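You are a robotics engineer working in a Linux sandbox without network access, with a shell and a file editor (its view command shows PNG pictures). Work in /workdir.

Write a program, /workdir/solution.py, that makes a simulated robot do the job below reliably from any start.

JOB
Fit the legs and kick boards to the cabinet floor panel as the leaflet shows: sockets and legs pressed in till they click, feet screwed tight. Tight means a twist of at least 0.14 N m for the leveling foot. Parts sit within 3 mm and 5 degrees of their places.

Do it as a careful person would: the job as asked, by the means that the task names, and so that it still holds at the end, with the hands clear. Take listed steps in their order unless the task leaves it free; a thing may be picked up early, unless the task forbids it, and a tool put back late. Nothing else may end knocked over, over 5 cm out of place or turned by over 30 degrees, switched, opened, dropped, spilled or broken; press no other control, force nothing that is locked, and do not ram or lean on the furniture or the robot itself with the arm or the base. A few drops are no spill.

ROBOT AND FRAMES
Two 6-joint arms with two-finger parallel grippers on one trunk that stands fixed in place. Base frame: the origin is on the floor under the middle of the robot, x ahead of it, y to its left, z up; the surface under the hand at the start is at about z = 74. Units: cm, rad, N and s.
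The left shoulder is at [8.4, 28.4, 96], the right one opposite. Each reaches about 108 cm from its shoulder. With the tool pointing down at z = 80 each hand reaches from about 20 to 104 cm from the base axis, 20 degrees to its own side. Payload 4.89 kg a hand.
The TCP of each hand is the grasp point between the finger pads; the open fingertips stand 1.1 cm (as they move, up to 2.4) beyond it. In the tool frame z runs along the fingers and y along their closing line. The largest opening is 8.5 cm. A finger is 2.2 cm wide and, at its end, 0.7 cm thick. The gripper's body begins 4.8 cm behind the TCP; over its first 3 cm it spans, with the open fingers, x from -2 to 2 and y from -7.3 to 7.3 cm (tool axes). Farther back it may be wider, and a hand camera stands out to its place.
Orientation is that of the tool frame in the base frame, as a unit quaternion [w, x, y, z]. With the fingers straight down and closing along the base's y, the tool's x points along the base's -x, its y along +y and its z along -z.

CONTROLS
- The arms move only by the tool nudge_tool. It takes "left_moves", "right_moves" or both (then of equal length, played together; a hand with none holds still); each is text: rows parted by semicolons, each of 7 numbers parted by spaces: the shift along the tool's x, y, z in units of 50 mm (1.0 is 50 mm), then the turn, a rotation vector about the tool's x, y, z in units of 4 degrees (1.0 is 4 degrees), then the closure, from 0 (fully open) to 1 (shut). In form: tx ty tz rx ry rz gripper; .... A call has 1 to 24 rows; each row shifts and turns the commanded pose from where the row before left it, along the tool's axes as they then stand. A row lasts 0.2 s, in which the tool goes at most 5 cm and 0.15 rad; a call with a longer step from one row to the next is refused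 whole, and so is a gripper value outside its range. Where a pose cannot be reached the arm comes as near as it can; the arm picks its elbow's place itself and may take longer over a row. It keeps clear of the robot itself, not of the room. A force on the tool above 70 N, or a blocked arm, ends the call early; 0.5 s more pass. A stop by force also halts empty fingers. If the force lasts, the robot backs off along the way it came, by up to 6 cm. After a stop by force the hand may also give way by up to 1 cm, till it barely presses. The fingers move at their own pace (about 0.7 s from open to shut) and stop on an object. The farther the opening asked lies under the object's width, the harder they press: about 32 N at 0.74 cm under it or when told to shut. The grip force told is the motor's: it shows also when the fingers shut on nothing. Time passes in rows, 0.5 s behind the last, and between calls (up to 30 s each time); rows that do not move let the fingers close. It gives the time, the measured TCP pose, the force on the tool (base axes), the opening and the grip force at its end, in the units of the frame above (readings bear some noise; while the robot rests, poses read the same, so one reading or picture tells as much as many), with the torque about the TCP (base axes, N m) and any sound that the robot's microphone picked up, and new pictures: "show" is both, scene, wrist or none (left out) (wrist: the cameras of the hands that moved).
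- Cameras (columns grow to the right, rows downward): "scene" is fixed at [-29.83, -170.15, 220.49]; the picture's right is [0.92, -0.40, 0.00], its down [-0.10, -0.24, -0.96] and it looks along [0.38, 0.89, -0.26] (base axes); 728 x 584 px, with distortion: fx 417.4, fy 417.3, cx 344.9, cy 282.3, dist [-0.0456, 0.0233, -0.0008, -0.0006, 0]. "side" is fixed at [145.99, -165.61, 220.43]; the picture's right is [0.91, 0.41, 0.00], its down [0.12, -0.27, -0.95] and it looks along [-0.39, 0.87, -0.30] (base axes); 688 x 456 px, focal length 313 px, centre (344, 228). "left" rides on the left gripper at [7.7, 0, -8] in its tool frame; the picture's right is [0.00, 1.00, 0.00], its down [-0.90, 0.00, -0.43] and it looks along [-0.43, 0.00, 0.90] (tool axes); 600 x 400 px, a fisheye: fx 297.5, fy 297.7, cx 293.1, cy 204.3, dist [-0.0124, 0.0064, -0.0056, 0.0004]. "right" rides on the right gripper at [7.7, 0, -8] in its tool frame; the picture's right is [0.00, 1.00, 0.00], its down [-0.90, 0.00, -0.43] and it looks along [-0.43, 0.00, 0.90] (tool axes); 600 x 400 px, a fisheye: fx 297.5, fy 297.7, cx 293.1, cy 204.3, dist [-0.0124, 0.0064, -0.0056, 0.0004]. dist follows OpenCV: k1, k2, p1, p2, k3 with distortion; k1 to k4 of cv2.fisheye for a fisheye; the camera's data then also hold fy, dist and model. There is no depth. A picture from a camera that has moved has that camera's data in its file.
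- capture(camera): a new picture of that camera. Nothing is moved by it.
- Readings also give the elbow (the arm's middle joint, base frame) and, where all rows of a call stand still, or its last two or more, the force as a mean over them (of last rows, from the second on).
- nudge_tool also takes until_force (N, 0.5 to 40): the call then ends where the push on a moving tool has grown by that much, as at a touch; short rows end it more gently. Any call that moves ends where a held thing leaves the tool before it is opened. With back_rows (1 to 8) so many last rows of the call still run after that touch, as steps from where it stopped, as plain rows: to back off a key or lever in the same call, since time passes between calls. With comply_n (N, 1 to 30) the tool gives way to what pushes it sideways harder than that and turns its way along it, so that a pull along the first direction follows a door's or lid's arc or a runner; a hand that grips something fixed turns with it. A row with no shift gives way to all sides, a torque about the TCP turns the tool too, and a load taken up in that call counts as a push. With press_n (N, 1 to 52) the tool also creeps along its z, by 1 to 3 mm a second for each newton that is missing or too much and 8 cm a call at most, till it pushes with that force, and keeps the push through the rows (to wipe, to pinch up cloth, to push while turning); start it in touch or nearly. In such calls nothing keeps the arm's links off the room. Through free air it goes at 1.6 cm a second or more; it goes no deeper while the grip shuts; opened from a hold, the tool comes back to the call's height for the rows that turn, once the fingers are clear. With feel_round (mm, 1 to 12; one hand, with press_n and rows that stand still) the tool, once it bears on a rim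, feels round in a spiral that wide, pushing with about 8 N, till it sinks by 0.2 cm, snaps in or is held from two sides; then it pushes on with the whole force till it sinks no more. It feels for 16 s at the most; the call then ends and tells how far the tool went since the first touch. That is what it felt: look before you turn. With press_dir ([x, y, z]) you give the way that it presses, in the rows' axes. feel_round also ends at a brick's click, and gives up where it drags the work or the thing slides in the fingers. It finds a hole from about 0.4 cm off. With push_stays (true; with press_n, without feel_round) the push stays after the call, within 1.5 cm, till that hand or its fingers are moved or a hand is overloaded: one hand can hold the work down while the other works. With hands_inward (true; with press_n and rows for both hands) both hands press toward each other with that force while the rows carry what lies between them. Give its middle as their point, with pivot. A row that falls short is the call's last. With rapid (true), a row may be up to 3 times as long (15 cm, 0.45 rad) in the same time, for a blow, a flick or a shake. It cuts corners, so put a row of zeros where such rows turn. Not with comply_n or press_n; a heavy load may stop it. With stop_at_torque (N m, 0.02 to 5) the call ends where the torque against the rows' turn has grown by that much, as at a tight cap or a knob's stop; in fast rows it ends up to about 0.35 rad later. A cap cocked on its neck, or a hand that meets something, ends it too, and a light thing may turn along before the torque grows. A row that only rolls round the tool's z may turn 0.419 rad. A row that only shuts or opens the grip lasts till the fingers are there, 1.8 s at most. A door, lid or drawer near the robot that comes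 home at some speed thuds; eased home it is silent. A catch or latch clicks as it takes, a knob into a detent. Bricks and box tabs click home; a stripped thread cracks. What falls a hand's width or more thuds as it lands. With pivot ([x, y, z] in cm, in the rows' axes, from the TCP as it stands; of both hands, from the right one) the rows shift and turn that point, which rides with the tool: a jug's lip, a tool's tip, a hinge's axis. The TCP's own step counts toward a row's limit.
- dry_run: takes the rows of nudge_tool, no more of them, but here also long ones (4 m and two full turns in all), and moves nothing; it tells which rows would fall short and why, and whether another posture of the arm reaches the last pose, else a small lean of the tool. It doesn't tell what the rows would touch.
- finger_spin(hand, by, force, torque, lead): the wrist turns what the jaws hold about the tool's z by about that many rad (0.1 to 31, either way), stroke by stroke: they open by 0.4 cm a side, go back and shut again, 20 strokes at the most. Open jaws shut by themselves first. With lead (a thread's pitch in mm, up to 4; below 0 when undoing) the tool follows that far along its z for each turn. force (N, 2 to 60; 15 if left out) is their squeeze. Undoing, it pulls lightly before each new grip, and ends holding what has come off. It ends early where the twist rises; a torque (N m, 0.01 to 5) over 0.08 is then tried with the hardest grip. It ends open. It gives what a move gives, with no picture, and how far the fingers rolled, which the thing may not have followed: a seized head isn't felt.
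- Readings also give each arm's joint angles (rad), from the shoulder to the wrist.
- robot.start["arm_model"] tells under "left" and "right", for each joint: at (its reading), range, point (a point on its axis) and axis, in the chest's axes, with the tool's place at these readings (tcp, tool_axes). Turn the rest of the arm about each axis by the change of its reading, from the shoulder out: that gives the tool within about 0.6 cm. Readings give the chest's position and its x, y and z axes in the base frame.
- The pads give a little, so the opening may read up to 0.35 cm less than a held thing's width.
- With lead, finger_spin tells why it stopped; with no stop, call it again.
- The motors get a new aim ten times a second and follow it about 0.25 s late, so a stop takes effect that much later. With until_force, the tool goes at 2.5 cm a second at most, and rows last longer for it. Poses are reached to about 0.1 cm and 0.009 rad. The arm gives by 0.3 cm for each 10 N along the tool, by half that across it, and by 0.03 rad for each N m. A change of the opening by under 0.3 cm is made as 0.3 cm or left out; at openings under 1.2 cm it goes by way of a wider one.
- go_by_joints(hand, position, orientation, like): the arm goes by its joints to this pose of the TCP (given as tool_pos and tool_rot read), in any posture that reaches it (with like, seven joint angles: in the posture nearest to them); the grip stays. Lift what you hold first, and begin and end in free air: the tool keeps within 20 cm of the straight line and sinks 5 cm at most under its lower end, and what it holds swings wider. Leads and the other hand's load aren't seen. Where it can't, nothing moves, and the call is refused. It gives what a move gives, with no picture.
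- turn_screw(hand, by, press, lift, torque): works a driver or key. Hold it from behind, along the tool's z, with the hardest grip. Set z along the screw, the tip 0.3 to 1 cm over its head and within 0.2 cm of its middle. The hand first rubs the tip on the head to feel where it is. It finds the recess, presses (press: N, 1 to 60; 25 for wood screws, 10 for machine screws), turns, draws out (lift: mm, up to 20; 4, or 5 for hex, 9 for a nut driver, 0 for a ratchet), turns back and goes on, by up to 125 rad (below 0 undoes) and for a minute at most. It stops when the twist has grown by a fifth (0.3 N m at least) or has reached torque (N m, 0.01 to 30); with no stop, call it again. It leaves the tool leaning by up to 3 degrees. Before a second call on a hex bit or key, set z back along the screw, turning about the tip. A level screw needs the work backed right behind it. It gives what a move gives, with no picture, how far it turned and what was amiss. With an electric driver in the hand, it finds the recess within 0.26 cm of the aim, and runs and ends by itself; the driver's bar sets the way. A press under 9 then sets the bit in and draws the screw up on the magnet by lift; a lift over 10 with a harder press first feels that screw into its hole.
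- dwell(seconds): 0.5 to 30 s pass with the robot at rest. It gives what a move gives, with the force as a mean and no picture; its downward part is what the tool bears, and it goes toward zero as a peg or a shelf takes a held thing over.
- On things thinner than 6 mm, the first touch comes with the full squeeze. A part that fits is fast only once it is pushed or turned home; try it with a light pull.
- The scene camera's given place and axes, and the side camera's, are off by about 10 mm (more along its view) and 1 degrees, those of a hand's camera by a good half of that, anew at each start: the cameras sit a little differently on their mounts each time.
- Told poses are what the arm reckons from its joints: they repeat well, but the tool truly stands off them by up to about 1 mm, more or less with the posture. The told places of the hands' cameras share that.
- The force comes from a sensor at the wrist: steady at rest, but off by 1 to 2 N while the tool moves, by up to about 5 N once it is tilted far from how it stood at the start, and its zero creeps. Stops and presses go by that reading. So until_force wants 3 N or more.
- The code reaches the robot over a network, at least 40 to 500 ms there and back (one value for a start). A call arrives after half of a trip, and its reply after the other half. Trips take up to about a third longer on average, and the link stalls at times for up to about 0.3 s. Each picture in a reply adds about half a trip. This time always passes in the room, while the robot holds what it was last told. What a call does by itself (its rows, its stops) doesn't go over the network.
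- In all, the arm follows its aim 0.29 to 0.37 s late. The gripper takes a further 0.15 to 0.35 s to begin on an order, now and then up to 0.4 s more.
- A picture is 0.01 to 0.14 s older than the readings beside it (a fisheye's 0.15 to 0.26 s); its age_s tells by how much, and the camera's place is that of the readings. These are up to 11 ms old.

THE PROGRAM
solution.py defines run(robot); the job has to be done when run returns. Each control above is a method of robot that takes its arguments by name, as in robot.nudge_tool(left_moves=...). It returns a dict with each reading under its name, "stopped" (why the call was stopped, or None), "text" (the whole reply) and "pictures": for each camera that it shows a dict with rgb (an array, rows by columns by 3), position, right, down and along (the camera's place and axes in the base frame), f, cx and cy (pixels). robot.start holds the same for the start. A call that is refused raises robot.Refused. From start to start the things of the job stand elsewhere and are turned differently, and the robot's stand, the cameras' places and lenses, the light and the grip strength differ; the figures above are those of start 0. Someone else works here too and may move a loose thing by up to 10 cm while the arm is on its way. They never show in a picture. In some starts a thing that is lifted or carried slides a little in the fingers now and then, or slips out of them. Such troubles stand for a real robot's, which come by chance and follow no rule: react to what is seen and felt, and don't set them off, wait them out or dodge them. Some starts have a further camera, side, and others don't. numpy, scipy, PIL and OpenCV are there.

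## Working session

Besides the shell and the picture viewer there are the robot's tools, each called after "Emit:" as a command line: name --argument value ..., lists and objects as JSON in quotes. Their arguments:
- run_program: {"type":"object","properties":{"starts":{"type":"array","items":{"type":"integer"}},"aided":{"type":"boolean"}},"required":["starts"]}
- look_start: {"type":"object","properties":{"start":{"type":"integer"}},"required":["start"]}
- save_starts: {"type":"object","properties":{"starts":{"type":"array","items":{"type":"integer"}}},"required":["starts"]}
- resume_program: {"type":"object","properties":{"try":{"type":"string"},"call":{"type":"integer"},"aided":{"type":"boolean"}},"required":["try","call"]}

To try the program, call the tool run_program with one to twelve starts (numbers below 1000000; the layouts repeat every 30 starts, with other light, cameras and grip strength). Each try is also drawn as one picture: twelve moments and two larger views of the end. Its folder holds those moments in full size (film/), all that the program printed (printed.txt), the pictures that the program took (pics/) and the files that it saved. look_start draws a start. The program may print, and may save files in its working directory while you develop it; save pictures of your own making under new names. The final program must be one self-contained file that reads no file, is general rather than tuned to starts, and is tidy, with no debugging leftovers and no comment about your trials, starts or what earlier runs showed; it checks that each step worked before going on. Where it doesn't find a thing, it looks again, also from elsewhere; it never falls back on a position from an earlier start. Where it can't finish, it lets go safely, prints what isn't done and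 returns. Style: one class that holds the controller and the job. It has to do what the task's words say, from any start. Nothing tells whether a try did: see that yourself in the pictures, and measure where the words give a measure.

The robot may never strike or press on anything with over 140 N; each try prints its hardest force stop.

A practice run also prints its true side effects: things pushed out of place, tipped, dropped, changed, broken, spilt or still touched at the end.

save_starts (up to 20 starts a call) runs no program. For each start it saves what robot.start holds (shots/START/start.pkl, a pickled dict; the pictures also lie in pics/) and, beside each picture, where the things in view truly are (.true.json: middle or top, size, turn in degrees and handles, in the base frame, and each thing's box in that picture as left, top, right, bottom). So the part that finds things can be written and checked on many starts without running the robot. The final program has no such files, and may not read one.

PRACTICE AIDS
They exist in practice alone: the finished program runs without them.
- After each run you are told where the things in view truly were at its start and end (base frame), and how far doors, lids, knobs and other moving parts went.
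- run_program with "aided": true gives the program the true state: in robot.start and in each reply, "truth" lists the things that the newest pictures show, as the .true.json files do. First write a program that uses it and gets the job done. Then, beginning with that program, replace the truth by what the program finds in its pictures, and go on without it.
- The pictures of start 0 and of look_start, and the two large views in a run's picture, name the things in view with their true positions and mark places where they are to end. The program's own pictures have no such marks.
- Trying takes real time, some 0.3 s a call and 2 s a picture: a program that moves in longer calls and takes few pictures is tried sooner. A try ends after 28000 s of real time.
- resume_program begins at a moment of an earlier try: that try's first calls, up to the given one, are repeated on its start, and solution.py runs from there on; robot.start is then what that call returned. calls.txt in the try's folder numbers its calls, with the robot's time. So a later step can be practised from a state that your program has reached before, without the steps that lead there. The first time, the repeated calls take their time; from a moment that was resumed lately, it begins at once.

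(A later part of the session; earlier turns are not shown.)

```bash
cd /workdir; cat dev/job/g_job.py | tail -c +28900
```

```text
 self.hover(spot, self.panel.pose @ on_panel)
            self.sight_held(view)
            self.sight_panel([view])
        goal = self.panel.pose @ on_panel
        if spot.shape is CONNECTOR:
            goal = moved(goal, self.boards_offset(view, goal))
        return nearest_twin(spot.shape, goal, self.tool() @ self.held.pose)

    def boards_offset(self, view, corner):
        """How far the boards' ends, which have some play, lie from the corner given."""
        offset = np.zeros(3)
        for spot in self.spots:
            if spot.shape.size > 6:
                pose = refine(spot.shape, self.panel.pose @ spot.pose, [view], [0.1, 0.1, 0.02, 0.3, 0.05, 0.4],
                              self.solids(spot) + self.held_solids(), (3, 2, 1.5, 1.2))
                offset -= pose[:3, 1] * place(inverse(pose), corner[None, :3, 3] + 4 * Z)[0, 1]
        return offset

    def height_above(self, goal):
        return (self.tool() @ self.held.pose - goal)[2, 3]

    def line_up(self, goal):
        """Brings the held part's lower end to where it is in goal; tells whether it was there already.

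        The part's tilt is left alone: turning the wrist to and fro would stir up its backlash.
        """
        shape, pose = self.held.shape, self.tool() @ self.held.pose
        wanted = goal[:3, 3] + Z * (shape.points[:, 2].min() if shape.size < 6 else 0)
        tip = place(pose @ inverse(goal), wanted[None])[0]
        yaw = 0.0 if shape.round else np.degrees(difference(pose, goal)[5])
        if np.linalg.norm((wanted - tip) * (1, 1, 0.3)) < 0.035 and abs(yaw) < 0.12:
            return True
        self.glide(frame(wanted) @ turn(Z, yaw) @ frame(-tip) @ self.tool(), 1.0)
        return False

    def enter(self, spot, goal):
        """Tries gently to lower the held part past the rim of its place; tells whether it went."""
        if self.height_above(goal) > spot.entry + 1.8:
            self.glide(raised(goal, spot.entry + 1.8) @ inverse(self.held.pose))
            self.line_up(raised(goal, spot.entry + 1.0))
        for _ in range(3):
            if self.line_up(raised(goal, spot.entry + 0.4)):
                break
        inside = spot.entry - (0.35 if spot.shape.round else 0.8)
        for _ in range(2):
            self.sink(self.height_above(goal) - inside + 0.2, spot.probe, 0.08)
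            if self.height_above(goal) < inside:
                return True
        self.glide(raised(self.tool(), spot.entry + 1.0 - self.height_above(goal)))
        return False

    def insert(self, spot, goal):
        """Leads the held part into its place till it touches; gives the pose of its seat."""
        self.sounds = ""
        for number, (along, across) in enumerate(OFFSETS):
            if number == 6:
                on_panel = inverse(self.panel.pose) @ goal
                self.relocate_panel()
                goal = self.panel.pose @ on_panel
            if number < 2 or number % 4 == 2:
                goal = self.aim_by_sight(spot, goal)
            ahead = unit((self.tool() @ (self.held.pose[:, 3] - [*CAMERA, 1]))[:3] * (1, 1, 0))
            seat = moved(goal, along * ahead + across * np.cross(Z, ahead))
            if self.enter(spot, seat):
                spot.part, self.held.entered = spot.pose, True
                return seat
        raise RuntimeError(f"the {spot.shape.name} does not enter its place")

    def press(self, forces, floor):
        """Bears down ever harder till there is a click, or the tool has sunk to the floor's height."""
        for force in forces:
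            if "snap" in self.sounds or self.tool()[2, 3] < floor:
                break
            self.sink(self.tool()[2, 3] - floor, force)
        return "snap" in self.sounds

    def push_home(self, spot):
        """Pushes a part that stands in its place down with the fingertips; tells whether it is home."""
        shape = spot.shape
        gap = 3.0 if shape is SOCKET else 0.0
        middle = shape.rings[:, 0].mean() if shape.size > 6 else 0
        top = self.panel.pose @ spot.pose @ shift(middle, 0, shape.points[:, 2].max())
        tilts = np.arange(-40.0, 41, 10)[:, None]
        tools = (top @ LEG.twins @ turn(Y, tilts) @ DOWN
                 @ shift(np.sign(tilts) * (0.1 if gap else 1.0), 0, -fingertip(gap))).reshape(-1, 4, 4)
        height = spot.part[2, 3] - spot.pose[2, 3] + 2
        costs = handling_costs(self.hand, raised(tools, 0.4), gap, gap, height, self.scene(self.hand, spot))
        if not np.isfinite(costs).any():
            raise RuntimeError(f"the fingertips do not reach the {shape.name}")
        tool = tools[(costs + roll_costs(self.hand, self.tool()[None], tools)[0]).argmin()]
        self.travel(raised(tool, height + 1))
        self.set_opening(gap)
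        self.sounds = ""
        self.feel(raised(tool, -0.4), 0.3, 8.0)
        clicked = self.press((25, 33, 40) if shape.round else (14,), tool[2, 3] - 0.4)
        above = (self.tool() - tool)[2, 3]
        self.glide(raised(self.tool(), 5))
        return clicked or -0.2 < above < 0.3

    def arc(self, spot, axis, step):
        """Poses so many degrees apart on a clockwise turn about an axis, as far as the arm can go."""
        angles = np.arange(1, 330 // abs(step)) * step
        poses = axis @ turn(Z, -angles) @ inverse(axis) @ self.aim
        if self.held:
            poses = raised(poses, -PITCH * angles / 360)
        free = (leeway(self.hand, poses, *self.bulk(spot)[:2]) > [0.1, 0.1, 0.04]).all(-1)
        return poses[:np.argmin([*free, False])]

    def twist(self, axis):
        """The torque with which the hand turns the foot about its axis, with the sensor's zero in it."""
        lever = (self.tool() - axis)[:3, 3] / 100
        return self.reading("wrist_torque")[2] + np.cross(lever, self.reading("contact_force"))[2]

    def tighten(self, spot, axis, zero):
        """Turns the foot on in small steps; tells whether it came up hard against the leg."""
        for pose in self.arc(spot, axis, 2.0)[:16]:
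            self.follow([pose])
            if self.twist(axis) - zero > HARD_STOP:
                return True
        return False

    def stroke(self, spot, axis, near_the_end):
        """Turns the foot till it stops or the arm can go no farther. Tells how far it sank."""
        step, torque = (4.0, 0.12) if near_the_end else (7.5, 0.3)
        start, zero, poses = self.tool(), self.twist(axis), self.arc(spot, axis, step)
        most = PITCH * len(poses) * step / 360
        while len(poses) and not self.follow(raised(poses, -0.12), stop_at_torque=torque):
            poses = [] if self.tighten(spot, axis, zero) else self.arc(spot, axis, step)
        return min((start - self.tool())[2, 3], most)

    def screw_in(self, spot, seat):
        """Turns the held foot in, stroke by stroke; tells whether it ends right down and tight."""
        held, height, self.aim = self.held, self.height_above(seat), self.tool()
        axis, seated = frame((self.aim @ held.pose)[:3, 3]), self.aim[2, 3] - height
        for _ in range(40):
            height -= self.stroke(spot, axis, height < 0.6)
            loaded = self.twist(axis)
            self.set_opening(held.width + 1.2)
            tight = loaded - self.twist(axis) > TIGHT
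            self.follow([raised(self.aim, seated + height - self.aim[2, 3])], 0)
            back = self.arc(spot, axis, -7.5)
            if tight or not len(back):
                break
            self.follow(back)
            self.held = held
            self.follow([self.aim], 1)
        self.let_go()
        return tight and height < 0.35

    def secure(self, spot, seat):
        """Brings a part that has entered its place right home; tells whether that was felt or heard."""
        shape = spot.shape
        if shape is FOOT:
            self.sink(0.6, 4)
            return self.screw_in(spot, seat)
        if shape.round:
            home = self.press((28, 34, 40), self.tool()[2, 3] - self.height_above(seat) - 0.3)
        else:
            for step in (0.25, 0.1, 0.1):
                if self.height_above(seat) > spot.release + 0.05:
                    self.sink(self.height_above(seat) - spot.release - (step > 0.2) * 0.6, 5, step)
            home = self.height_above(seat) < 0.2
        self.let_go()
        return home

    def take_hold(self, spot, pose, target):
        """Grips the part that stands in a spot, in a way that suits the target; gives the plan."""
        part, spot.part = spot.part, None
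        thing = self.remember(spot.shape, pose, inspected=True)
        thing.doubted = True
        try:
            for _ in range(3):
                plan = self.best_plan([thing], target, 35.0)
                if plan and self.take(plan):
                    return plan
            raise RuntimeError(f"the {spot.shape.name} cannot be gripped in its place")
        finally:
            self.forget(thing)
            spot.part = None if self.held else part

    def mend(self, spot):
        """Looks at a part whose state is not known, and pushes or screws it home if it is there."""
        viewpoint = (self.panel.pose @ spot.pose)[:3, 3] + 2 * Z, 17 + spot.shape.size, 180, 35, 90
        views = self.look_at(*viewpoint)
        self.sight_panel(views)
        if not self.sight_part(spot, views):
            raise RuntimeError(f"the {spot.shape.name} is not at its place")
        seat, pose = self.panel.pose @ spot.pose, self.panel.pose @ spot.part
        if spot.shape is LEG and bore_evidence(pose, views, self.solids(spot)) < -0.3:
            plan = self.take_hold(spot, pose @ DOWN, self.stopovers(spot))
            self.glide(raised(self.tool(), LIFT), 0.6)
            self.put_down(plan.goal)
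            raise RuntimeError("the leg was upside down")
        if spot.shape is FOOT:
            self.take_hold(spot, pose, Record(poses=seat[None], costs=np.zeros(1), final=True, rise=2))
            spot.part, self.held.entered = spot.pose, True
            return self.screw_in(spot, seat)
        return self.push_home(spot) and self.sight_part(spot, self.look_at(*viewpoint))

    def fit(self, spot):
        spot.tries += 1
        home = False
        if spot.part is None:
            if spot.tries > 1:
                self.look_again(spot.shape, (0, 35, -35)[(spot.tries + 1) % 3])
            home = self.secure(spot, self.insert(spot, self.fetch(spot)))
        if not (home or self.mend(spot)):
            raise RuntimeError(f"the {spot.shape.name} is not home")
        spot.part, spot.done = spot.pose, True

    # The whole job

    def next_spot(self):
        """The open place of the earliest unfinished step that lies farthest from its hand's arm."""
        def distance(spot):
            return np.linalg.norm((self.panel.pose @ spot.pose)[:3, 3] - PAN_AXIS * (1, SIDE[supplier(spot.shape)], 1))

        for step in self.steps:
            if not all(spot.done for spot in step):
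                return max((spot for spot in step if not spot.done), key=distance)
        return None

    def free_the_hand(self):
        """After trouble: leaves what is held in a safe place and draws the hand back."""
        if self.held and not self.held.entered:
            self.put_aside()
        elif self.held or self.tool()[2, 3] < 88:
            self.let_go()

    def work(self, troubles):
        if troubles:
            self.free_the_hand()
        if not self.surveyed:
            self.find_things((0, 35, -35)[troubles % 3])
        while spot := self.next_spot():
            self.fit(spot)
        self.park()

    def do_job(self):
        for troubles in range(MOST_TROUBLES):
            try:
                return self.work(troubles)
            except (RuntimeError, self.robot.Refused) as trouble:
                print(f"Trouble: {trouble}.")
            if any(spot.tries >= MOST_TRIES and not spot.done for spot in self.spots):
                break
        for tidy_up in (self.free_the_hand, self.park):
            with suppress(RuntimeError, self.robot.Refused):
                tidy_up()
        print("Not done:", ", ".join(spot.shape.name for spot in self.spots if not spot.done) or "parking the hand")


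def run(robot):
    Assembler(robot).do_job()
```

```bash
cd /workdir; cat dev/job/a_geometry.py dev/job/b_solids.py dev/job/c_parts.py
```

```text
"""Fits sockets, legs, kick boards, corner connector and feet to a cabinet floor panel.

The hand cameras are calibrated on the panel's holes. Every part is then found by matching the
edges of a small solid model in several pictures. Grasps and paths are chosen with the arms'
kinematics and the same solids, and each step is checked by sight, sound or feel.
Lengths are in cm, poses are 4 x 4 matrices in the robot's base frame.
"""
from contextlib import suppress
from itertools import product
from types import SimpleNamespace as Record

import cv2
import numpy as np
from scipy.optimize import least_squares
from scipy.spatial.transform import Rotation

X, Y, Z = np.eye(3)
SIDE = {"left": 1, "right": -1}


# ---------------------------------------------------------------------------------- poses

def unit(v):
    return v / (np.linalg.norm(v, axis=-1, keepdims=True) + 1e-12)


def frame(position=(0, 0, 0), rotation=np.eye(3)):
    """A pose, or a stack of poses, from positions and rotation matrices."""
    position, rotation = np.asarray(position, float), np.asarray(rotation, float)
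    pose = np.zeros(np.broadcast_shapes(position.shape[:-1], rotation.shape[:-2]) + (4, 4))
    pose[..., :3, :3], pose[..., :3, 3], pose[..., 3, 3] = rotation, position, 1
    return pose


def shift(x, y, z):
    return frame(np.stack(np.broadcast_arrays(x, y, z), -1))


def turn(axis, degrees):
    vectors = np.radians(degrees)[..., None] * np.asarray(axis, float)
    matrices = Rotation.from_rotvec(vectors.reshape(-1, 3)).as_matrix()
    return frame(rotation=matrices.reshape(vectors.shape + (3,)))


def inverse(pose):
    back = np.swapaxes(pose[..., :3, :3], -1, -2)
    return frame(-(back @ pose[..., :3, 3:])[..., 0], back)


def place(pose, points):
    """Points given in a pose's axes, in the outer axes."""
    return points @ np.swapaxes(pose[..., :3, :3], -1, -2) + pose[..., None, :3, 3]


def moved(pose, offset):
    """The pose shifted along the outer axes."""
    return frame(pose[..., :3, 3] + offset, pose[..., :3, :3])


def varied(pose, change):
    """The pose shifted by change[:3] and turned about its origin by change[3:] (outer axes)."""
    spin = Rotation.from_rotvec(change[..., 3:].reshape(-1, 3)).as_matrix()
    spin = spin.reshape(change.shape[:-1] + (3, 3))
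    return frame(pose[..., :3, 3] + change[..., :3], spin @ pose[..., :3, :3])


def difference(start, end):
    """The change that varied() needs to bring start to end."""
    spin = Rotation.from_matrix(end[:3, :3] @ start[:3, :3].T).as_rotvec()
    return np.r_[end[:3, 3] - start[:3, 3], spin]


def apart(a, b):
    """Distance in cm and angle in degrees between two poses."""
    change = difference(a, b)
    return np.linalg.norm(change[:3]), np.degrees(np.linalg.norm(change[3:]))


def between(start, end, step, angle=7.5):
    """Poses along the straight way from start (left out) to end."""
    length, degrees = apart(start, end)
    count = int(max(1, np.ceil(length / step), np.ceil(degrees / angle)))
    return varied(start, np.arange(1, count + 1)[:, None] / count * difference(start, end))


def raised(pose, height):
    return moved(pose, np.multiply.outer(height, Z))


def heading(vector):
    return np.degrees(np.arctan2(vector[..., 1], vector[..., 0]))


def lean(vector):
    """Degrees between a unit vector and straight up."""
    return np.degrees(np.arccos(np.clip(vector[..., 2], -1, 1)))


DOWN = turn(Y, 180.0)


# ----------------------------------------------------------------------------------- arms

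PAN_AXIS = np.array([6.0, 42.0, 96.0])
UPPER_ARM, FOREARM, WRIST_ASIDE, WRIST_LINK, HAND_LENGTH = 42.5, 39.2, 13.4, 10.0, 24.2


def solve_arm(hand, tool):
    """Wrist angles (elbow up), the joints' least slack in rad, and centres of balls on the arm."""
    mirror = np.array([1, SIDE[hand], 1])
    x, z = tool[..., :3, 0] * mirror, tool[..., :3, 2] * mirror
    wrist = tool[..., :3, 3] * mirror - PAN_AXIS - HAND_LENGTH * z
    radius = np.maximum(np.hypot(wrist[..., 0], wrist[..., 1]), 20)
    pan = np.arctan2(wrist[..., 1], wrist[..., 0]) + np.arcsin(WRIST_ASIDE / radius)
    out = np.stack([np.cos(pan), np.sin(pan), 0 * pan], -1)
    aside = np.cross(Z, out)
    link = unit(np.cross(z, aside))
    knuckle = wrist - WRIST_LINK * link
    ahead, height = (knuckle * out).sum(-1), knuckle[..., 2]
    bend = (ahead ** 2 + height ** 2 - UPPER_ARM ** 2 - FOREARM ** 2) / (2 * UPPER_ARM * FOREARM)
    elbow = np.arccos(np.clip(bend, -1, 1))
    lift = np.arctan2(ahead, height) - np.arctan2(FOREARM * np.sin(elbow),
                                                  UPPER_ARM + FOREARM * np.cos(elbow))
    pitch = np.pi / 2 - np.arctan2((link * out).sum(-1), link[..., 2])
    pitch = (pitch + np.pi) % (2 * np.pi) - np.pi
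    swing = np.arccos(np.clip(-(z * aside).sum(-1), -1, 1))
    roll = np.arctan2((x * np.cross(z, link)).sum(-1), -(x * link).sum(-1))
    slack = np.min([elbow - 0.24, 2.45 - elbow, 1.15 - np.abs(swing - np.pi / 2),
                    2.95 - np.abs(roll), pitch + 1.1, 1.65 - pitch, radius / 30 - 1], 0)
    forearm_end = knuckle + 12.7 * aside
    along = np.sin(lift + elbow)[..., None] * out + np.cos(lift + elbow)[..., None] * Z
    balls = np.stack([wrist + 3 * z, wrist - 2 * z, wrist - 5 * link, knuckle, knuckle - 2 * link,
                      knuckle + 6 * aside, forearm_end, forearm_end - 8 * along,
                      forearm_end - 16 * along], -2)
    return Record(angles=np.stack([pan, pitch, swing, roll], -1), slack=slack,
                  balls=(balls + PAN_AXIS) * mirror)


def wrist_rotation(hand, angles):
    """The tool's rotation for the pan, pitch, swing and roll that solve_arm gives."""
    pan, pitch, swing, roll = np.degrees(np.moveaxis(angles, -1, 0))
    pose = turn(Z, pan) @ turn(Y, -pitch) @ turn(X, swing - 90) @ turn(Z, roll) @ DOWN
    mirror = np.diag([1.0, SIDE[hand], 1.0])
    return mirror @ pose[..., :3, :3] @ mirror


def fingertip(gap):
    """How far the fingertips stand beyond the TCP at this opening."""
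    return 2.4 - 1.3 * (gap / 8.5) ** 2.5


def hand_balls(gap):
    """Balls (x, y, z, radius in the tool's axes) that cover the hand at this opening."""
    y, tip = gap / 2, fingertip(gap)
    hinge = np.array([np.interp(gap, [0, 4.2, 8.5], values)
                      for values in ([5.6, 6.2, 6.3], [-6.2, -7.4, -8.7])])
    half = [(x, y + 0.35, tip - z, 0.35) for x in (-0.78, 0, 0.78) for z in (0.33, 1, 1.8, 2.6, 3.4)]
    half += [(x, y + 0.95, tip - z, 0.45) for x in (-0.6, 0.6) for z in (1.15, 2.1, 3.1, 4.1)]
    for x in (-0.75, 0.75):
        half += [(x, *(np.array([y + 2.3, tip - 5.0]) * (1 - t) + hinge * t), 0.9)
                 for t in (0, 0.33, 0.66, 1)]
        half += [(x * 1.6, y + 0.8, tip - 5.1, 0.8), (x * 1.6, y / 2 + 1.2, -5.0, 0.8)]
        half += [(x, 1.2, -6.1, 1.35), (x, 2.8, -8.0, 1.4)]
    whole = [(0, 0, z, 3.9) for z in (-11.8, -14.5, -17.5)]
    whole += [(8.1, 0, -9.9, 2.1), (5.3, 0, -11.5, 1.3), (-4.3, 0, -9.3, 1.9), (-4.3, 0, -11, 1.9)]
    return np.array(half + [(x, -y, z, r) for x, y, z, r in half] + whole)


# --------------------------------------------------------------------------------- solids

def box(x, y, z):
    low, high = np.array([x, y, z], float).T
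    return Record(pose=frame((low + high) / 2), half=(high - low) / 2, round=False, bore=0)


def rod(radius, z, bore=0, at=(0, 0)):
    return Record(pose=shift(*at, np.mean(z)), half=np.array([radius, radius, np.ptp(z) / 2]),
                  round=True, bore=bore)


def posed(solids, pose):
    return [Record(**{**vars(solid), "pose": pose @ solid.pose}) for solid in solids]


def local(solid, points):
    return (points - solid.pose[:3, 3]) @ solid.pose[:3, :3]


def clearance(solids, points):
    """Signed distance from each point to the nearest solid."""
    nearest = np.full(points.shape[:-1], 99.0)
    for solid in solids:
        p = local(solid, points)
        over = np.abs(p) - solid.half
        if solid.round:
            radius = np.hypot(p[..., 0], p[..., 1])
            side = np.maximum(radius - solid.half[0], (solid.bore or -99) - radius)
            over = np.stack([side, over[..., 2]], -1)
        distance = np.linalg.norm(np.maximum(over, 0), axis=-1) + np.minimum(over.max(-1), 0)
        nearest = np.minimum(nearest, distance)
    return nearest


def hidden(solids, points, eyes, shrink=0.03):
    """Whether a solid lies between each point and the eye."""
    blocked = np.zeros(np.broadcast_shapes(points.shape, eyes.shape)[:-1], bool)
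    for solid in solids:
        p = local(solid, points)
        ray = local(solid, eyes) - p + 1e-9
        half = solid.half - shrink
        if half.min() <= 0:
            continue
        middle, width = -p / ray, np.abs(half / ray)
        enter, leave = np.maximum((middle - width).max(-1), 0), np.minimum((middle + width).min(-1), 1)
        if solid.round:
            speed = (ray[..., :2] ** 2).sum(-1)
            middle = -(p[..., :2] * ray[..., :2]).sum(-1) / speed
            miss = (p[..., :2] ** 2).sum(-1) - middle ** 2 * speed
            outer, inner = (np.sqrt(np.maximum(radius ** 2 - miss, 0) / speed)
                            for radius in (half[0], solid.bore and solid.bore + shrink))
            enter, leave = np.maximum(enter, middle - outer), np.minimum(leave, middle + outer)
            leave = np.where((enter >= middle - inner) & (leave <= middle + inner), -1, leave)
        blocked |= enter < leave
    return blocked


def edge_samples(solids, step):
    """Points on convex edges and on round walls: place, direction, and the wall's normal."""
    rows = []
    for solid in solids:
        def spread(axis):
            count = int(np.ceil(2 * solid.half[axis] ** 0.6 / step))
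            return ((np.arange(count) + 0.5) / count * 2 - 1) * solid.half[axis]

        found = []
        if solid.round:
            for radius in filter(None, (solid.half[0], solid.bore)):
                for out in turn(Z, np.linspace(0, 360, max(12, int(6.3 * radius / step)), False))[:, :3, 0]:
                    found += [(radius * out + z * Z, np.cross(Z, out), 0 * Z)
                              for z in (-solid.half[2], solid.half[2])]
            for out in turn(Z, np.arange(0, 360, 7.5))[:, :3, 0]:
                found += [(solid.half[0] * out + z * Z, Z, out) for z in spread(2)]
        else:
            for axis, a, b in product(range(3), (-1, 1), (-1, 1)):
                along = np.eye(3)[axis]
                corner = np.roll([0, a, b], axis) * solid.half
                found += [(corner + t * along, along, 0 * Z) for t in spread(axis)]
        found = np.array(found) @ solid.pose[:3, :3].T
        found[:, 0] += solid.pose[:3, 3]
        rows.append(found)
    points, along, normal = np.random.default_rng(0).permutation(np.concatenate(rows)).swapaxes(0, 1)
    first = unit(np.cross(along, [0.31, 0.57, 0.76]))
    angles = np.linspace(0.1, 0.1 + 2 * np.pi, 16, False)[:, None, None]
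    ring = points + 0.008 * (np.cos(angles) * first + np.sin(angles) * np.cross(along, first))
    filled = (clearance(solids, ring) < 0).mean(0)
    keep = filled < np.where(normal.any(-1), 0.6, 0.35)
    return points[keep], along[keep], normal[keep]


def in_sight(shape, eyes):
    """Which of a shape's edge samples show from each eye (given in the shape's axes)."""
    facing = (unit(eyes[:, None] - shape.points) * shape.normal).sum(-1)
    seen = np.abs(facing) < 0.066
    eye, sample = np.nonzero(seen)
    seen[eye, sample] = ~hidden(shape.solids, shape.points[sample], eyes[eye])
    return seen


def thinned(points, cell):
    """Indices of the first point in each cell."""
    return np.sort(np.unique(np.floor(points / cell), axis=0, return_index=True)[1])


# ---------------------------------------------------------------------------------- parts

TABLE = 74.0

# Ranges of log colour relative to the panel's wood: green, red less green, blue less green.
WOOD = [((-0.9, -0.04, -0.35), (0.4, 0.22, 0.08))]
BLUE = [((-1.3, -1.2, 0.5), (0.0, -0.35, 1.3))]
GREEN = [((-1.9, -0.35, -0.55), (0.3, -0.09, 0.3)), ((-1.9, -0.1, -0.55), (-0.7, 0.0, -0.05))]
BLACK = [((-5.0, -0.3, -0.2), (-1.75, 0.3, 0.6))]
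GREY = [((-1.5, -0.16, 0.05), (0.1, 0.06, 0.42))]
METAL = [((-1.9, -0.15, -0.25), (0.5, 0.2, 0.45))]
PAPER = [((-0.4, -0.14, 0.1), (0.5, 0.02, 0.42))]

CELLS = np.array(list(product(range(-5, 6), repeat=3)), float)


def make_shape(name, solids, paint, spots, rests, step=0.3, marks=(), steady=2, **more):
    """A solid model with its edges, its colour at some inner spots, and the ways it can rest.

    A rest is a turn, with which it lies on its lowest point, or a pose above the ground.
    It may be put down in the first few rests, the steady ones.
    """
    shape = Record(name=name, solids=solids, paints=[(paint, np.array(spots, float)), *marks], steady=steady, **more)
    shape.points, shape.along, shape.normal = edge_samples(solids, step)
    shape.size = np.linalg.norm(shape.points, axis=1).max()
    shape.body = shape.points[np.hypot(*shape.points.T[:2]) > 1]
    shape.round = all(solid.round for solid in solids)
    shape.twins = turn(Z, np.arange(0, 360, 15.0) if shape.round else np.zeros(1))
    shape.rests = [rest if rest[2, 3] else moved(rest, -place(rest, shape.points)[:, 2].min() * Z)
                   for rest in rests]
    shell = np.flatnonzero(np.abs(np.linalg.norm(CELLS, axis=1) - 5) < 0.9)
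    shape.sights = np.zeros((len(CELLS), 64), int)
    for cell, seen in zip(shell, in_sight(shape, 30 * unit(CELLS[shell]))):
        apparent = np.cross(shape.points[seen], unit(CELLS[cell]))
        shape.sights[cell] = np.resize(np.flatnonzero(seen)[thinned(apparent, 0.5)], 64)
    return shape


def tipped(*degrees):
    return [turn(Y, float(angle)) for angle in degrees]


def board_shape(name, length, ring_places, ring_heights, tipping):
    solids = [box((-length / 2, length / 2), (-0.6, 0.6), (-4.08, 4.08))]
    for x in ring_places:
        solids += [rod(2.05, ring_heights, 1.66, (x, 3.8)), box((x - 1.1, x + 1.1), (0.6, 2), ring_heights)]
    rings = np.array([(x, 3.8, ring_heights[0]) for x in ring_places])
    return make_shape(name, solids, GREEN, [(x, 0, z) for x in (0, -10, 10) for z in (0, 3)],
                      [turn(X, angle) for angle in (0.0, tipping, 90.0)], rings=rings)


HOLES = np.array([(-8.5, -9.5, 0.9), (-8.5, 9.5, 0.9), (8.5, -9.5, 0.9), (8.5, 9.5, 0.9)])
PANEL = make_shape(
    "panel", [box((-14, 14), (-15, 15), (-0.9, 0.9)), box((-9.67, -7.33), (-4.97, 4.97), (0.9, 0.92))]
    + [rod(0.7, (0.9, 0.92), at=hole[:2]) for hole in HOLES],
    WOOD, [(x, y, 0.9) for x in (0, -12, 12) for y in (-6, 13, -13)], tipped(0), 0.25,
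    marks=[(BLUE, np.array([(-8.5, y, 0.9) for y in (-3.8, 0, 3.8)]))])
TRAY = make_shape("tray", [box((-14.5, 14.5), (-12.5, 12.5), (-1.2, 1.2))], WOOD,
                  [(x, y, 1.2) for x in (5, -5, 13.5, -13.5) for y in (4.2, -4.2)], tipped(0), 0.3)
RACK = make_shape(
    "rack", [box((-15.5, 15.5), (-13, 13), (-0.6, 0.6))]
    + [box((x - 1.2, x + 1.2), (y - 0.4, y + 0.4), (0.6, 3.1))
       for x in (-3.5, 3.5) for y in (-1.1, -3.3, -9.9, -12.1)],
    WOOD, [(x, y, 0.6) for x in (0, -14, 14) for y in (3, 11.5, -7)], tipped(0), 0.3)
LEAFLET = make_shape("leaflet", [box((-12, 30), (-21, 21), (-0.2, 0))], PAPER,
                     [(x, y, 0) for x in (0, -10.5, 8) for y in (5, -19, 19)], tipped(-62), 0.3)
SOCKET = make_shape(
    "socket", [rod(2.7, (-0.7, -0.4)), rod(2.05, (-0.4, 1.78), 1.65), rod(0.62, (-1.9, -0.7))],
    BLACK, [(0, 0, 0.3), (1.3, 0, 0.3), (-1.3, 0, 0.3), (0, 1.3, 0.3), (0, -1.3, 0.3)],
    [*tipped(31, 106, 180), shift(0, 0, 0.7)], 0.25)
LEG = make_shape("leg", [rod(1.58, (-4.22, 2)), rod(1.58, (2, 4.22), 0.9)],
                 GREY, [(0, 0, 0), (0, 0, 2), (0, 0, -2.5)], tipped(0, 90, 180))
FOOT = make_shape(
    "foot", [rod(2.41, (0.4, 1.65)), rod(2.25, (1.65, 1.85)), rod(0.75, (-1.9, 0.4))],
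    BLACK, [(0, 0, 1), (1.5, 0, 1), (-1.5, 0, 1), (0, 1.5, 1), (0, -1.5, 1)],
    [*tipped(54, 90, 0, 180), shift(0, 0, 0.1)], 0.25)
FRONT_BOARD = board_shape("front board", 26.85, (-8.165, 10.835), (-1.15, -0.23), -30.0)
SIDE_BOARD = board_shape("side board", 24.85, (-9.86, 7.14), (0.76, 1.65), -43.0)
CONNECTOR = make_shape(
    "connector", [box((-0.95, 0.95), (-0.95, 0.95), (-4.08, 4.08))]
    + [box(*sides[::order], (-4.08, 4.08)) for order in (1, -1)
       for sides in (((0.95, 2.15), (0.66, 0.95)), ((0.95, 2.15), (-0.95, -0.66)))],
    METAL, [(0, 0, 0), (0, 0, 2.8), (0, 0, -2.8)],
    tipped(0) + [turn(Y, tilt) @ turn(Z, roll) for tilt, roll in
                 [(90.0, 0.0), (90.0, 180.0), (90.0, -45.0), *product([52.0], [0.0, 90.0, 180.0, 270.0])]],
    steady=4)
CONNECTOR.twins = turn(unit(X + Y), np.array([0.0, 180.0]))
```

```bash
cd /workdir; cat dev/job/d_vision.py dev/job/e_search.py
```

```text
# ------------------------------------------------------------------------------- pictures

BINS = 8
LEVEL, CANNY = 40, 22


def project(view, points):
    """Pixels of points in a fisheye view."""
    q = ((points - view.camera[:3, 3]) @ view.camera[:3, :3]).astype(np.float32)
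    radius = np.sqrt(q[..., 0] ** 2 + q[..., 1] ** 2) + 1e-6
    angle = np.minimum(np.arctan2(radius, q[..., 2]), 1.5)
    square, k = angle * angle, view.lens
    scale = angle * (1 + square * (k[0] + square * (k[1] + square * (k[2] + square * k[3])))) / radius
    return q[..., :2] * scale[..., None] * view.focal + view.centre


def pixel_index(view, pixels):
    """Flat indices of pixels; those outside land on the picture's border."""
    rows, columns = view.usable.shape
    return (np.clip(pixels[..., 1] + 0.5, 0, rows - 1).astype(np.int32) * columns
            + np.clip(pixels[..., 0] + 0.5, 0, columns - 1).astype(np.int32))


def make_view(picture, tool, gap, correction, wood):
    """A hand camera's picture with its usable area and the distances to edges, by direction."""
    axes = np.column_stack([picture[name] for name in ("right", "down", "along")])
    told = frame(picture["position"], Rotation.from_matrix(axes).as_matrix())
    view = Record(shot=(picture, tool, gap), told=told, camera=told @ correction,
                  lens=np.float32(picture["dist"]), focal=np.float32([picture["f"], picture["fy"]]),
                  centre=np.float32([picture["cx"], picture["cy"]]),
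                  image=cv2.GaussianBlur(np.float32(picture["rgb"]), (0, 0), 0.7))
    rows, columns = view.image.shape[:2]
    usable = np.zeros((rows, columns), np.uint8)
    cv2.circle(usable, (int(picture["cx"]), int(picture["cy"])), int(1.06 * picture["f"]), 1, -1)
    balls = hand_balls(gap)
    centres = place(tool, balls[:, :3])
    ranges = np.linalg.norm(centres - view.camera[:3, 3], axis=1)
    for pixel, radius, distance in zip(project(view, centres), balls[:, 3], ranges):
        if radius < 1.5 < distance / 3:
            cv2.circle(usable, tuple(map(int, pixel)), int((radius + 0.2) * picture["f"] / distance), 0, -1)
    usable[:3], usable[-3:], usable[:, :3], usable[:, -3:] = 0, 0, 0, 0
    view.usable = usable > 0
    tone = np.log((view.image + 4) / np.float32(wood + 4)).reshape(-1, 3)
    view.tone = np.c_[tone[:, 1], tone[:, 0] - tone[:, 1], tone[:, 2] - tone[:, 1]]
    view.level = cv2.GaussianBlur(view.image.max(2), (0, 0), 3) + LEVEL
    smooth = cv2.GaussianBlur(view.image, (0, 0), 0.8)
    dx, dy = (cv2.Sobel(smooth, -1, *order) / view.level[..., None] * 125 for order in ((1, 0), (0, 1)))
    strongest = (dx * dx + dy * dy).argmax(2)[..., None]
    dx, dy = (np.take_along_axis(d, strongest, 2)[..., 0] for d in (dx, dy))
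    edges = cv2.Canny(dx.astype(np.int16), dy.astype(np.int16), CANNY, 2 * CANNY, L2gradient=True) > 0
    direction = np.arctan2(dx, -dy) / np.pi * BINS
    view.edges = np.stack([
        cv2.distanceTransform(np.uint8(~(edges & (np.abs((direction - i + BINS / 2) % BINS - BINS / 2) < 0.9))),
                              cv2.DIST_L2, 3) for i in range(BINS)]).reshape(BINS, -1)
    return view


def edge_distance(view, points, along):
    """Pixels from each model point to the nearest edge that runs the same way; and if it shows."""
    pixels = project(view, points)
    step = project(view, points + 0.1 * along) - pixels
    direction = np.rint(np.arctan2(step[..., 1], step[..., 0]) * (BINS / np.pi)).astype(np.int32) % BINS
    index = pixel_index(view, pixels)
    return view.edges[direction, index], view.usable.flat[index]


def outline(view, shape, pose, others=()):
    """Edge samples of a posed shape that a view shows, their directions, and the share in view."""
    eye = view.camera[:3, 3]
    seen = in_sight(shape, place(inverse(pose), eye[None]))[0]
    points, along = place(pose, shape.points[seen]), shape.along[seen] @ pose[:3, :3].T
    pixels = project(view, points)
    apart_enough = thinned(pixels, max(3, 110 / np.linalg.norm(pose[:3, 3] - eye)))
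    points, along, pixels = points[apart_enough], along[apart_enough], pixels[apart_enough]
    keep = view.usable.flat[pixel_index(view, pixels)] & (np.abs((unit(points - eye) * along).sum(-1)) < 0.97)
    keep[keep] = ~hidden(others, points[keep], eye, shrink=0.1)
    return points[keep], along[keep], keep.mean() if keep.any() else 0


def match_edges(view, points, along, reach):
    """For each model point, the edge found across it within reach: pixel, normal and weight."""
    pixels = project(view, points)
    tangent = unit(project(view, points + 0.1 * along) - pixels)
    normal = tangent[:, ::-1] * np.float32([-1, 1])
    offsets = np.arange(-2 * reach - 2, 2 * reach + 2.1, 0.5, dtype=np.float32)
    lines = pixels[:, None] + offsets[:, None] * normal[:, None]
    profile = sum(cv2.remap(view.image, np.float32(lines + side * tangent[:, None]), None, cv2.INTER_LINEAR)
                  for side in (-1.2, 0, 1.2)) / 3
    slope = np.linalg.norm(profile[:, 4:] - profile[:, :-4], axis=2)
    slope /= view.level.flat[pixel_index(view, pixels)][:, None]
    before, here, after = slope[:, :-2], slope[:, 1:-1], slope[:, 2:]
    offsets = offsets[3:-3]
    merit = (here >= before) * (here > after) * np.minimum(here, 0.5) * np.exp(-0.5 * (offsets / reach) ** 2)
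    best = np.arange(len(points)), merit.argmax(1)
    between_samples = 0.25 * (before - after)[best] / ((before + after - 2 * here)[best] - 1e-6)
    found = pixels + (offsets[best[1]] + np.clip(between_samples, -0.25, 0.25))[:, None] * normal
    weight = np.clip((here[best] - 0.05) / 0.15, 0, 1) * (merit[best] > 0)
    return found, normal, weight * view.usable.flat[pixel_index(view, found)]


def refine(shape, pose, views, spread, others=(), reaches=(4, 3, 2, 1.5, 1.2, 1.2), axes=np.eye(3)):
    """Least-squares fit of a pose to the edges in views.

    spread gives how far the pose may be off along and about the three axes (cm, degrees).
    """
    start, basis = pose, np.kron(np.eye(2), axes)
    prior = basis @ np.diag(np.r_[spread[:3], np.radians(spread[3:])] ** -2.0) @ basis.T
    for reach in reaches:
        system, target = prior.copy(), prior @ difference(pose, start)
        for view in views:
            points, along, _ = outline(view, shape, pose, others)
            if len(points) < 6:
                continue
            found, normal, weight = match_edges(view, points, along, reach)
            pixels = project(view, points)
            miss = ((found - pixels) * normal).sum(1)
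            slopes = np.stack([((project(view, points + 0.02 * axis) - pixels) * normal).sum(1) / 0.02
                               for axis in np.eye(3)], 1)
            jacobian = np.c_[slopes, np.cross(points - pose[:3, 3], slopes)]
            weight = weight / (1 + (miss / (0.6 * reach)) ** 2) ** 2 * min(1, 60 / len(points))
            system += jacobian.T * weight @ jacobian
            target += jacobian.T @ (weight * miss)
        pose = varied(pose, np.linalg.solve(system, target))
    return pose


def hunt(shape, pose, views, spread, others=(), axes=np.eye(3)):
    """Like refine, but first tries many poses within the spread, in case the thing has shifted."""
    outlines = [(view, *outline(view, shape, pose, others)[:2]) for view in views]
    outlines = [(view, place(inverse(pose), points[:120]), along[:120] @ pose[:3, :3])
                for view, points, along in outlines if len(points) > 5]

    def rate(poses, slack):
        scores = np.zeros(len(poses))
        for view, points, along in outlines:
            miss, usable = edge_distance(view, place(poses, points), along @ poses[:, :3, :3].swapaxes(1, 2))
            scores += (usable / (1 + (miss / slack) ** 2)).sum(1)
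        return scores

    random, poses = np.random.default_rng(0), pose[None]
    for scale, slack in ((1, 4), (0.35, 2.5), (0.12, 1.5)):
        changes = random.normal(size=(len(poses), 600 // len(poses), 6)) * scale
        changes = changes * np.r_[spread[:3], np.radians(spread[3:])] @ np.kron(np.eye(2), axes).T
        tried = varied(poses[:, None], changes).reshape(-1, 4, 4)
        poses = tried[np.argsort(-rate(tried, slack))[:10]]
    near = refine(shape, pose, views, spread, others, axes=axes)
    far = refine(shape, poses[0], views, spread, others, (2, 1.5, 1.2, 1.2), axes)
    scores = rate(np.array([near, far]), 1.5)
    return far if scores[1] > 1.08 * scores[0] else near


def find_hole(view, point):
    """The pixel of the dark round hole near a point of the panel's top, or None."""
    cell, half = 0.04, 3.0
    across = np.arange(-half, half, cell)
    grid = point + np.stack([*np.meshgrid(across, across), np.zeros((len(across),) * 2)], -1)
    patch = cv2.remap(view.image[..., 0], np.float32(project(view, grid)), None, cv2.INTER_LINEAR)
    _, _, stats, centres = cv2.connectedComponentsWithStats(np.uint8(patch < 0.55 * np.median(patch)))
    holes = [centre for (_, _, width, height, area), centre in zip(stats[1:], centres[1:])
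             if 0.8 < area * cell ** 2 < 2.5 and abs(width - height) < 8 and area > 0.7 * width * height]
    if len(holes) != 1 or np.linalg.norm(view.camera[:3, 3] - point) > 48:
        return None
    pixel = project(view, point + [*(holes[0] * cell - half), 0])
    return pixel if view.usable.flat[pixel_index(view, pixel)] else None


def calibrate(views, panel):
    """A camera's offset on its mount and the panel's pose, from the holes; None if they are too few."""
    sightings = [(view, number, find_hole(view, point))
                 for view in views for number, point in enumerate(place(panel, HOLES))]
    sightings = [sighting for sighting in sightings if sighting[2] is not None]
    if len(sightings) < 8:
        return None

    def poses(change):
        level = frame(panel[:3, 3] + change[6:9]) @ turn(Z, heading(panel[:3, 0]) + np.degrees(change[9]))
        return varied(np.eye(4), change[:6]), level

    def misses(change):
        correction, pose = poses(change)
        holes = place(pose, HOLES)
        pixels = [project(Record(**{**vars(view), "camera": view.told @ correction}), holes[number]) - pixel
                  for view, number, pixel in sightings]
        return np.r_[np.concatenate(pixels), (pose[2, 3] - PANEL.rests[0][2, 3] - TABLE) / 0.1]

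    def slopes(change):
        return np.stack([misses(change + step) - misses(change - step) for step in np.eye(10) / 2000], 1) * 1000

    fit = least_squares(misses, np.zeros(10), slopes, loss="soft_l1", f_scale=0.5)
    return poses(fit.x) if np.percentile(np.abs(fit.fun), 85) < 0.5 else None


def wood_colour(views, panel):
    points = place(panel, PANEL.paints[0][1])
    indices = [pixel_index(view, project(view, points)) for view in views]
    return np.median(np.concatenate([view.image.reshape(-1, 3)[index[view.usable.flat[index]]]
                                     for view, index in zip(views, indices)]), 0)


# --------------------------------------------------------------------------------- search

def view_weight(view, shape, centres, others):
    """How much a view counts for things at these places: less from afar, little if covered."""
    eye = view.camera[:3, 3]
    distance = np.linalg.norm(centres - eye, axis=-1)
    weight = np.clip(1.6 - distance / (35 + shape.size), 0, 1)
    if shape.size < 6:
        weight = weight * (distance < 50) * ~hidden(others, centres + Z * 0.5, eye, shrink=0.1)
    return weight, distance


def colour_fit(shape, poses, views, weights, spots=None):
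    """How well each pose's colours agree with the views, from 0 to 1."""
    fit = 1
    for ranges, points in shape.paints[:spots]:
        points, total, count = place(poses, points[:spots]), 0, 0.15
        for view, (weight, _) in zip(views, weights):
            index = pixel_index(view, project(view, points))
            tone = view.tone[index]
            excess = np.min([(((tone - np.clip(tone, *limits)) / np.float32([0.3, 0.04, 0.1])) ** 2).sum(-1)
                             for limits in np.float32(ranges)], 0)
            usable = view.usable.flat[index]
            total = total + weight * (usable * np.exp(-excess)).mean(-1)
            count = count + weight * usable.mean(-1)
        fit = fit * total / count
    return fit


def edge_fit(shape, poses, views, weights, count, slack):
    """The share of each pose's outline that lies within about slack (cm) of an edge."""
    total, seen = np.zeros(len(poses)), np.full(len(poses), 0.3)
    for view, (weight, distance) in zip(views, weights):
        for chunk in np.array_split(np.flatnonzero(weight), 1 + len(poses) * count // 60000):
            some = poses[chunk]
            eyes = ((view.camera[:3, 3] - some[:, :3, 3])[:, None] @ some[:, :3, :3])[:, 0]
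            samples = shape.sights[(np.rint(5 * unit(eyes)).astype(int) + 5) @ (121, 11, 1), :count]
            miss, usable = edge_distance(view, place(some, shape.points[samples]),
                                         shape.along[samples] @ some[:, :3, :3].swapaxes(1, 2))
            tolerance = np.maximum(1.5, slack * view.focal[0] / distance[chunk])[:, None]
            total[chunk] += weight[chunk] * (usable / (1 + (miss / tolerance) ** 2) ** 2).mean(1)
            seen[chunk] += weight[chunk] * usable.mean(1)
    return total / seen


def outline_fit(shape, pose, views, others=()):
    """The share of a pose's visible outline that lies on edges in the views."""
    total, seen = 0, 0.1
    for view in views:
        points, along, share = outline(view, shape, pose, others)
        if len(points) > 5:
            share *= view_weight(view, shape, pose[None, :3, 3], others)[0][0]
            total += share * (1 / (1 + (edge_distance(view, points, along)[0] / 2) ** 2) ** 2).mean()
            seen += share
    return total / seen


def agreement(shape, pose, views, others=()):
    """How well a pose agrees with the views in outline and colour, from 0 to 1."""
    weights = [view_weight(view, shape, pose[None, :3, 3], others) for view in views]
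    return outline_fit(shape, pose, views, others) * min(1, 0.3 + colour_fit(shape, pose[None], views, weights)[0])


def ground(fixtures, points):
    """The height of the table, or of the flat thing on it, under each point."""
    height = np.full(points.shape[:-1], TABLE)
    for thing in fixtures:
        slab = posed(thing.shape.solids[:1], thing.pose)[0]
        inside = (np.abs(local(slab, points)) < slab.half)[..., :2].all(-1)
        height[inside] = TABLE + 2 * slab.half[2]
    return height


def rated(shape, pose, views, others):
    """A thing at a pose, with a score for its agreement that is less if it floats or is sunk in."""
    def gap(points):
        points = place(pose, points)
        return np.minimum(points[:, 2] - TABLE, clearance(others, points)).min()

    unlikely = np.clip(max(gap(shape.points), -gap(shape.body)) - 0.35, 0, 0.4)
    return Record(shape=shape, pose=pose, score=agreement(shape, pose, views, others) * (1 - unlikely))


def unspun(shape, pose):
    """A round thing's pose, turned about its own axis till its y axis is level."""
    if not shape.round:
        return pose
    return frame(pose[:3, 3]) @ turn(Z, heading(pose[:3, 2])) @ turn(Y, lean(pose[:3, 2]))


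def settle(shape, pose, views, fixtures, others):
    """Fits a pose to the views; where it is nearly at rest on the ground, fits it so."""
    pose = unspun(shape, refine(shape, pose, views, [0.5, 0.5, 0.4, 6, 6, 8], others, (3, 2, 1.5, 1.5)))
    floor = ground(fixtures, pose[None, :3, 3])[0]
    for rest in shape.rests:
        level = np.cross(pose[:3, :3] @ rest[2, :3], Z)
        rise = floor + rest[2, 3] - pose[2, 3]
        if pose[2, :3] @ rest[2, :3] > 0.95 and abs(rise) < 0.7:
            resting = refine(shape, varied(pose, np.r_[0, 0, rise, level]), views,
                             [0.5, 0.5, 0.04, 0.2, 0.2, 8], others, (2, 1.5, 1.2))
            if agreement(shape, resting, views, others) > 0.94 * agreement(shape, pose, views, others):
                return unspun(shape, resting)
    return pose


def best_spread(poses, scores, count, cell, each):
    """The best poses, with no more than so many in any cell of the table."""
    order = np.argsort(-scores)[:40 * count]
    taken, chosen = {}, []
    for index, key in zip(order, map(tuple, np.floor(poses[order, :2, 3] / cell))):
        taken[key] = taken.get(key, 0) + 1
        if taken[key] <= each and scores[index] > 0:
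            chosen.append(index)
    return poses[chosen[:count]]


def search(shape, views, area, fixtures=(), others=(), wanted=1):
    """Likely poses of a shape within an area (low and high corner), best first, with scores."""
    def rate(poses, count, slack):
        weights = [view_weight(view, shape, poses[:, :3, 3], others) for view in views]
        sunk = -clearance(others, place(poses, shape.body[:24])).min(1)
        return (edge_fit(shape, poses, views, weights, count, slack) * np.clip(1.3 + slack - sunk, 0, 1)
                * np.minimum(1, 0.3 + colour_fit(shape, poses, views, weights)))

    step = np.clip(shape.size / 5, 0.7, 1.4)
    places = np.mgrid[area[0][0]:area[1][0]:step, area[0][1]:area[1][1]:step, 0:1].reshape(3, -1).T
    places[:, 2] = ground(fixtures, places)
    pool = []
    for rest in shape.rests:
        upright = shape.round and abs(rest[2, 2]) > 0.99
        turned = turn(Z, np.linspace(0, 360, 1 if upright else int(5 * shape.size / step), False)) @ rest
        centres = places + rest[2, 3] * Z
        weights = [view_weight(view, shape, centres, others) for view in views]
        likely = ((colour_fit(shape, frame(centres, rest[:3, :3]), views, weights, 1) > 0.3)
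                  & (clearance(others, centres + 0.7 * Z) > 0.3))
        poses = moved(turned[None], places[likely, None]).reshape(-1, 4, 4)
        weights = [[np.repeat(value[likely], len(turned)) for value in pair] for pair in weights]
        scores = edge_fit(shape, poses, views, weights, 14, 0.9 * step)
        if shape.size > 6:
            scores *= colour_fit(shape, poses, views, weights)
        poses = poses[np.argsort(-scores)[:2500]]
        pool.append(best_spread(poses, rate(poses, 48, 0.7 * step), 25 + 10 * wanted, 3, 5))
    poses, random = np.concatenate(pool), np.random.default_rng(0)
    free = 1 if fixtures else 0
    for scale in (0.5, 0.35, 0.25, 0.15, 0.1):
        changes = (random.normal(size=(len(poses), 20, 6)) * scale * step
                   * [1, 1, 0.7 * free, free / shape.size, free / shape.size, 1.3 / shape.size])
        changes[:, 0] = 0
        tried = varied(poses[:, None], changes)
        scores = rate(tried.reshape(-1, 4, 4), 48, 1.2 * scale * step).reshape(-1, 20)
        poses = best_spread(tried[np.arange(len(poses)), scores.argmax(1)], scores.max(1),
                            max(6 + 5 * wanted, int(0.6 * len(poses))), 3, 8)
    found = [rated(shape, settle(shape, pose, views, fixtures, others), views, others)
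             for pose in best_spread(poses, rate(poses, 64, 0.1), 3 + 4 * wanted, 3, 3)]
    return sorted(found, key=lambda thing: -thing.score)


def slid_sideways(thing, views):
    """The best pose along a flat thing's y axis, for one whose printed lines look like its edges."""
    poses = thing.pose @ shift(0, np.arange(-24, 24, 0.25), 0)
    weights = [view_weight(view, thing.shape, poses[:, :3, 3], ()) for view in views]
    poses = best_spread(poses, edge_fit(thing.shape, poses, views, weights, 64, 0.2), 6, 3, 1)
    return max((settle(thing.shape, pose, views, (), ()) for pose in [thing.pose, *poses]),
               key=lambda pose: outline_fit(thing.shape, pose, views))


def solids_of(things):
    return [solid for thing in things for solid in posed(thing.shape.solids, thing.pose)]


def distinct(found, counts, least, known):
    """The best finds that stand neither in each other nor in known things, up to so many of each shape."""
    kept = []
    for thing in sorted(found, key=lambda thing: -thing.score):
        room = clearance(solids_of(kept + known), place(thing.pose, thing.shape.points[:200]))
        if (thing.score > least and (room < 0.05).mean() < 0.15
                and sum(other.shape is thing.shape for other in kept) < counts[thing.shape.name]):
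            kept.append(thing)
    return kept


def bore_evidence(pose, views, others):
    """Above zero if the views show a leg's dark bore at the end where the pose has it, else below."""
    ring = turn(Z, np.arange(0, 360, 30.0))[:, :3, 0]
    evidence = 0
    for view, end in product(views, (1, -1)):
        points = place(pose, np.r_[0.25 * ring, 0.6 * ring, 1.25 * ring] + end * 4.25 * Z)
        eye, index = view.camera[:3, 3], pixel_index(view, project(view, points))
        facing = end * unit(eye - points[0]) @ pose[:3, 2]
        if facing > 0.3 and view.usable.flat[index].all() and hidden(others, points, eye, 0.1).mean() < 0.2:
            shade = np.median(view.tone[index[24:], 0]) - np.percentile(view.tone[index[:24], 0], 15)
            sharpness = facing * 25 / np.linalg.norm(eye - points[0])
            evidence += end * sharpness ** 2 * np.clip((shade - 0.4) / 0.25, -1, 2)
    return evidence
```

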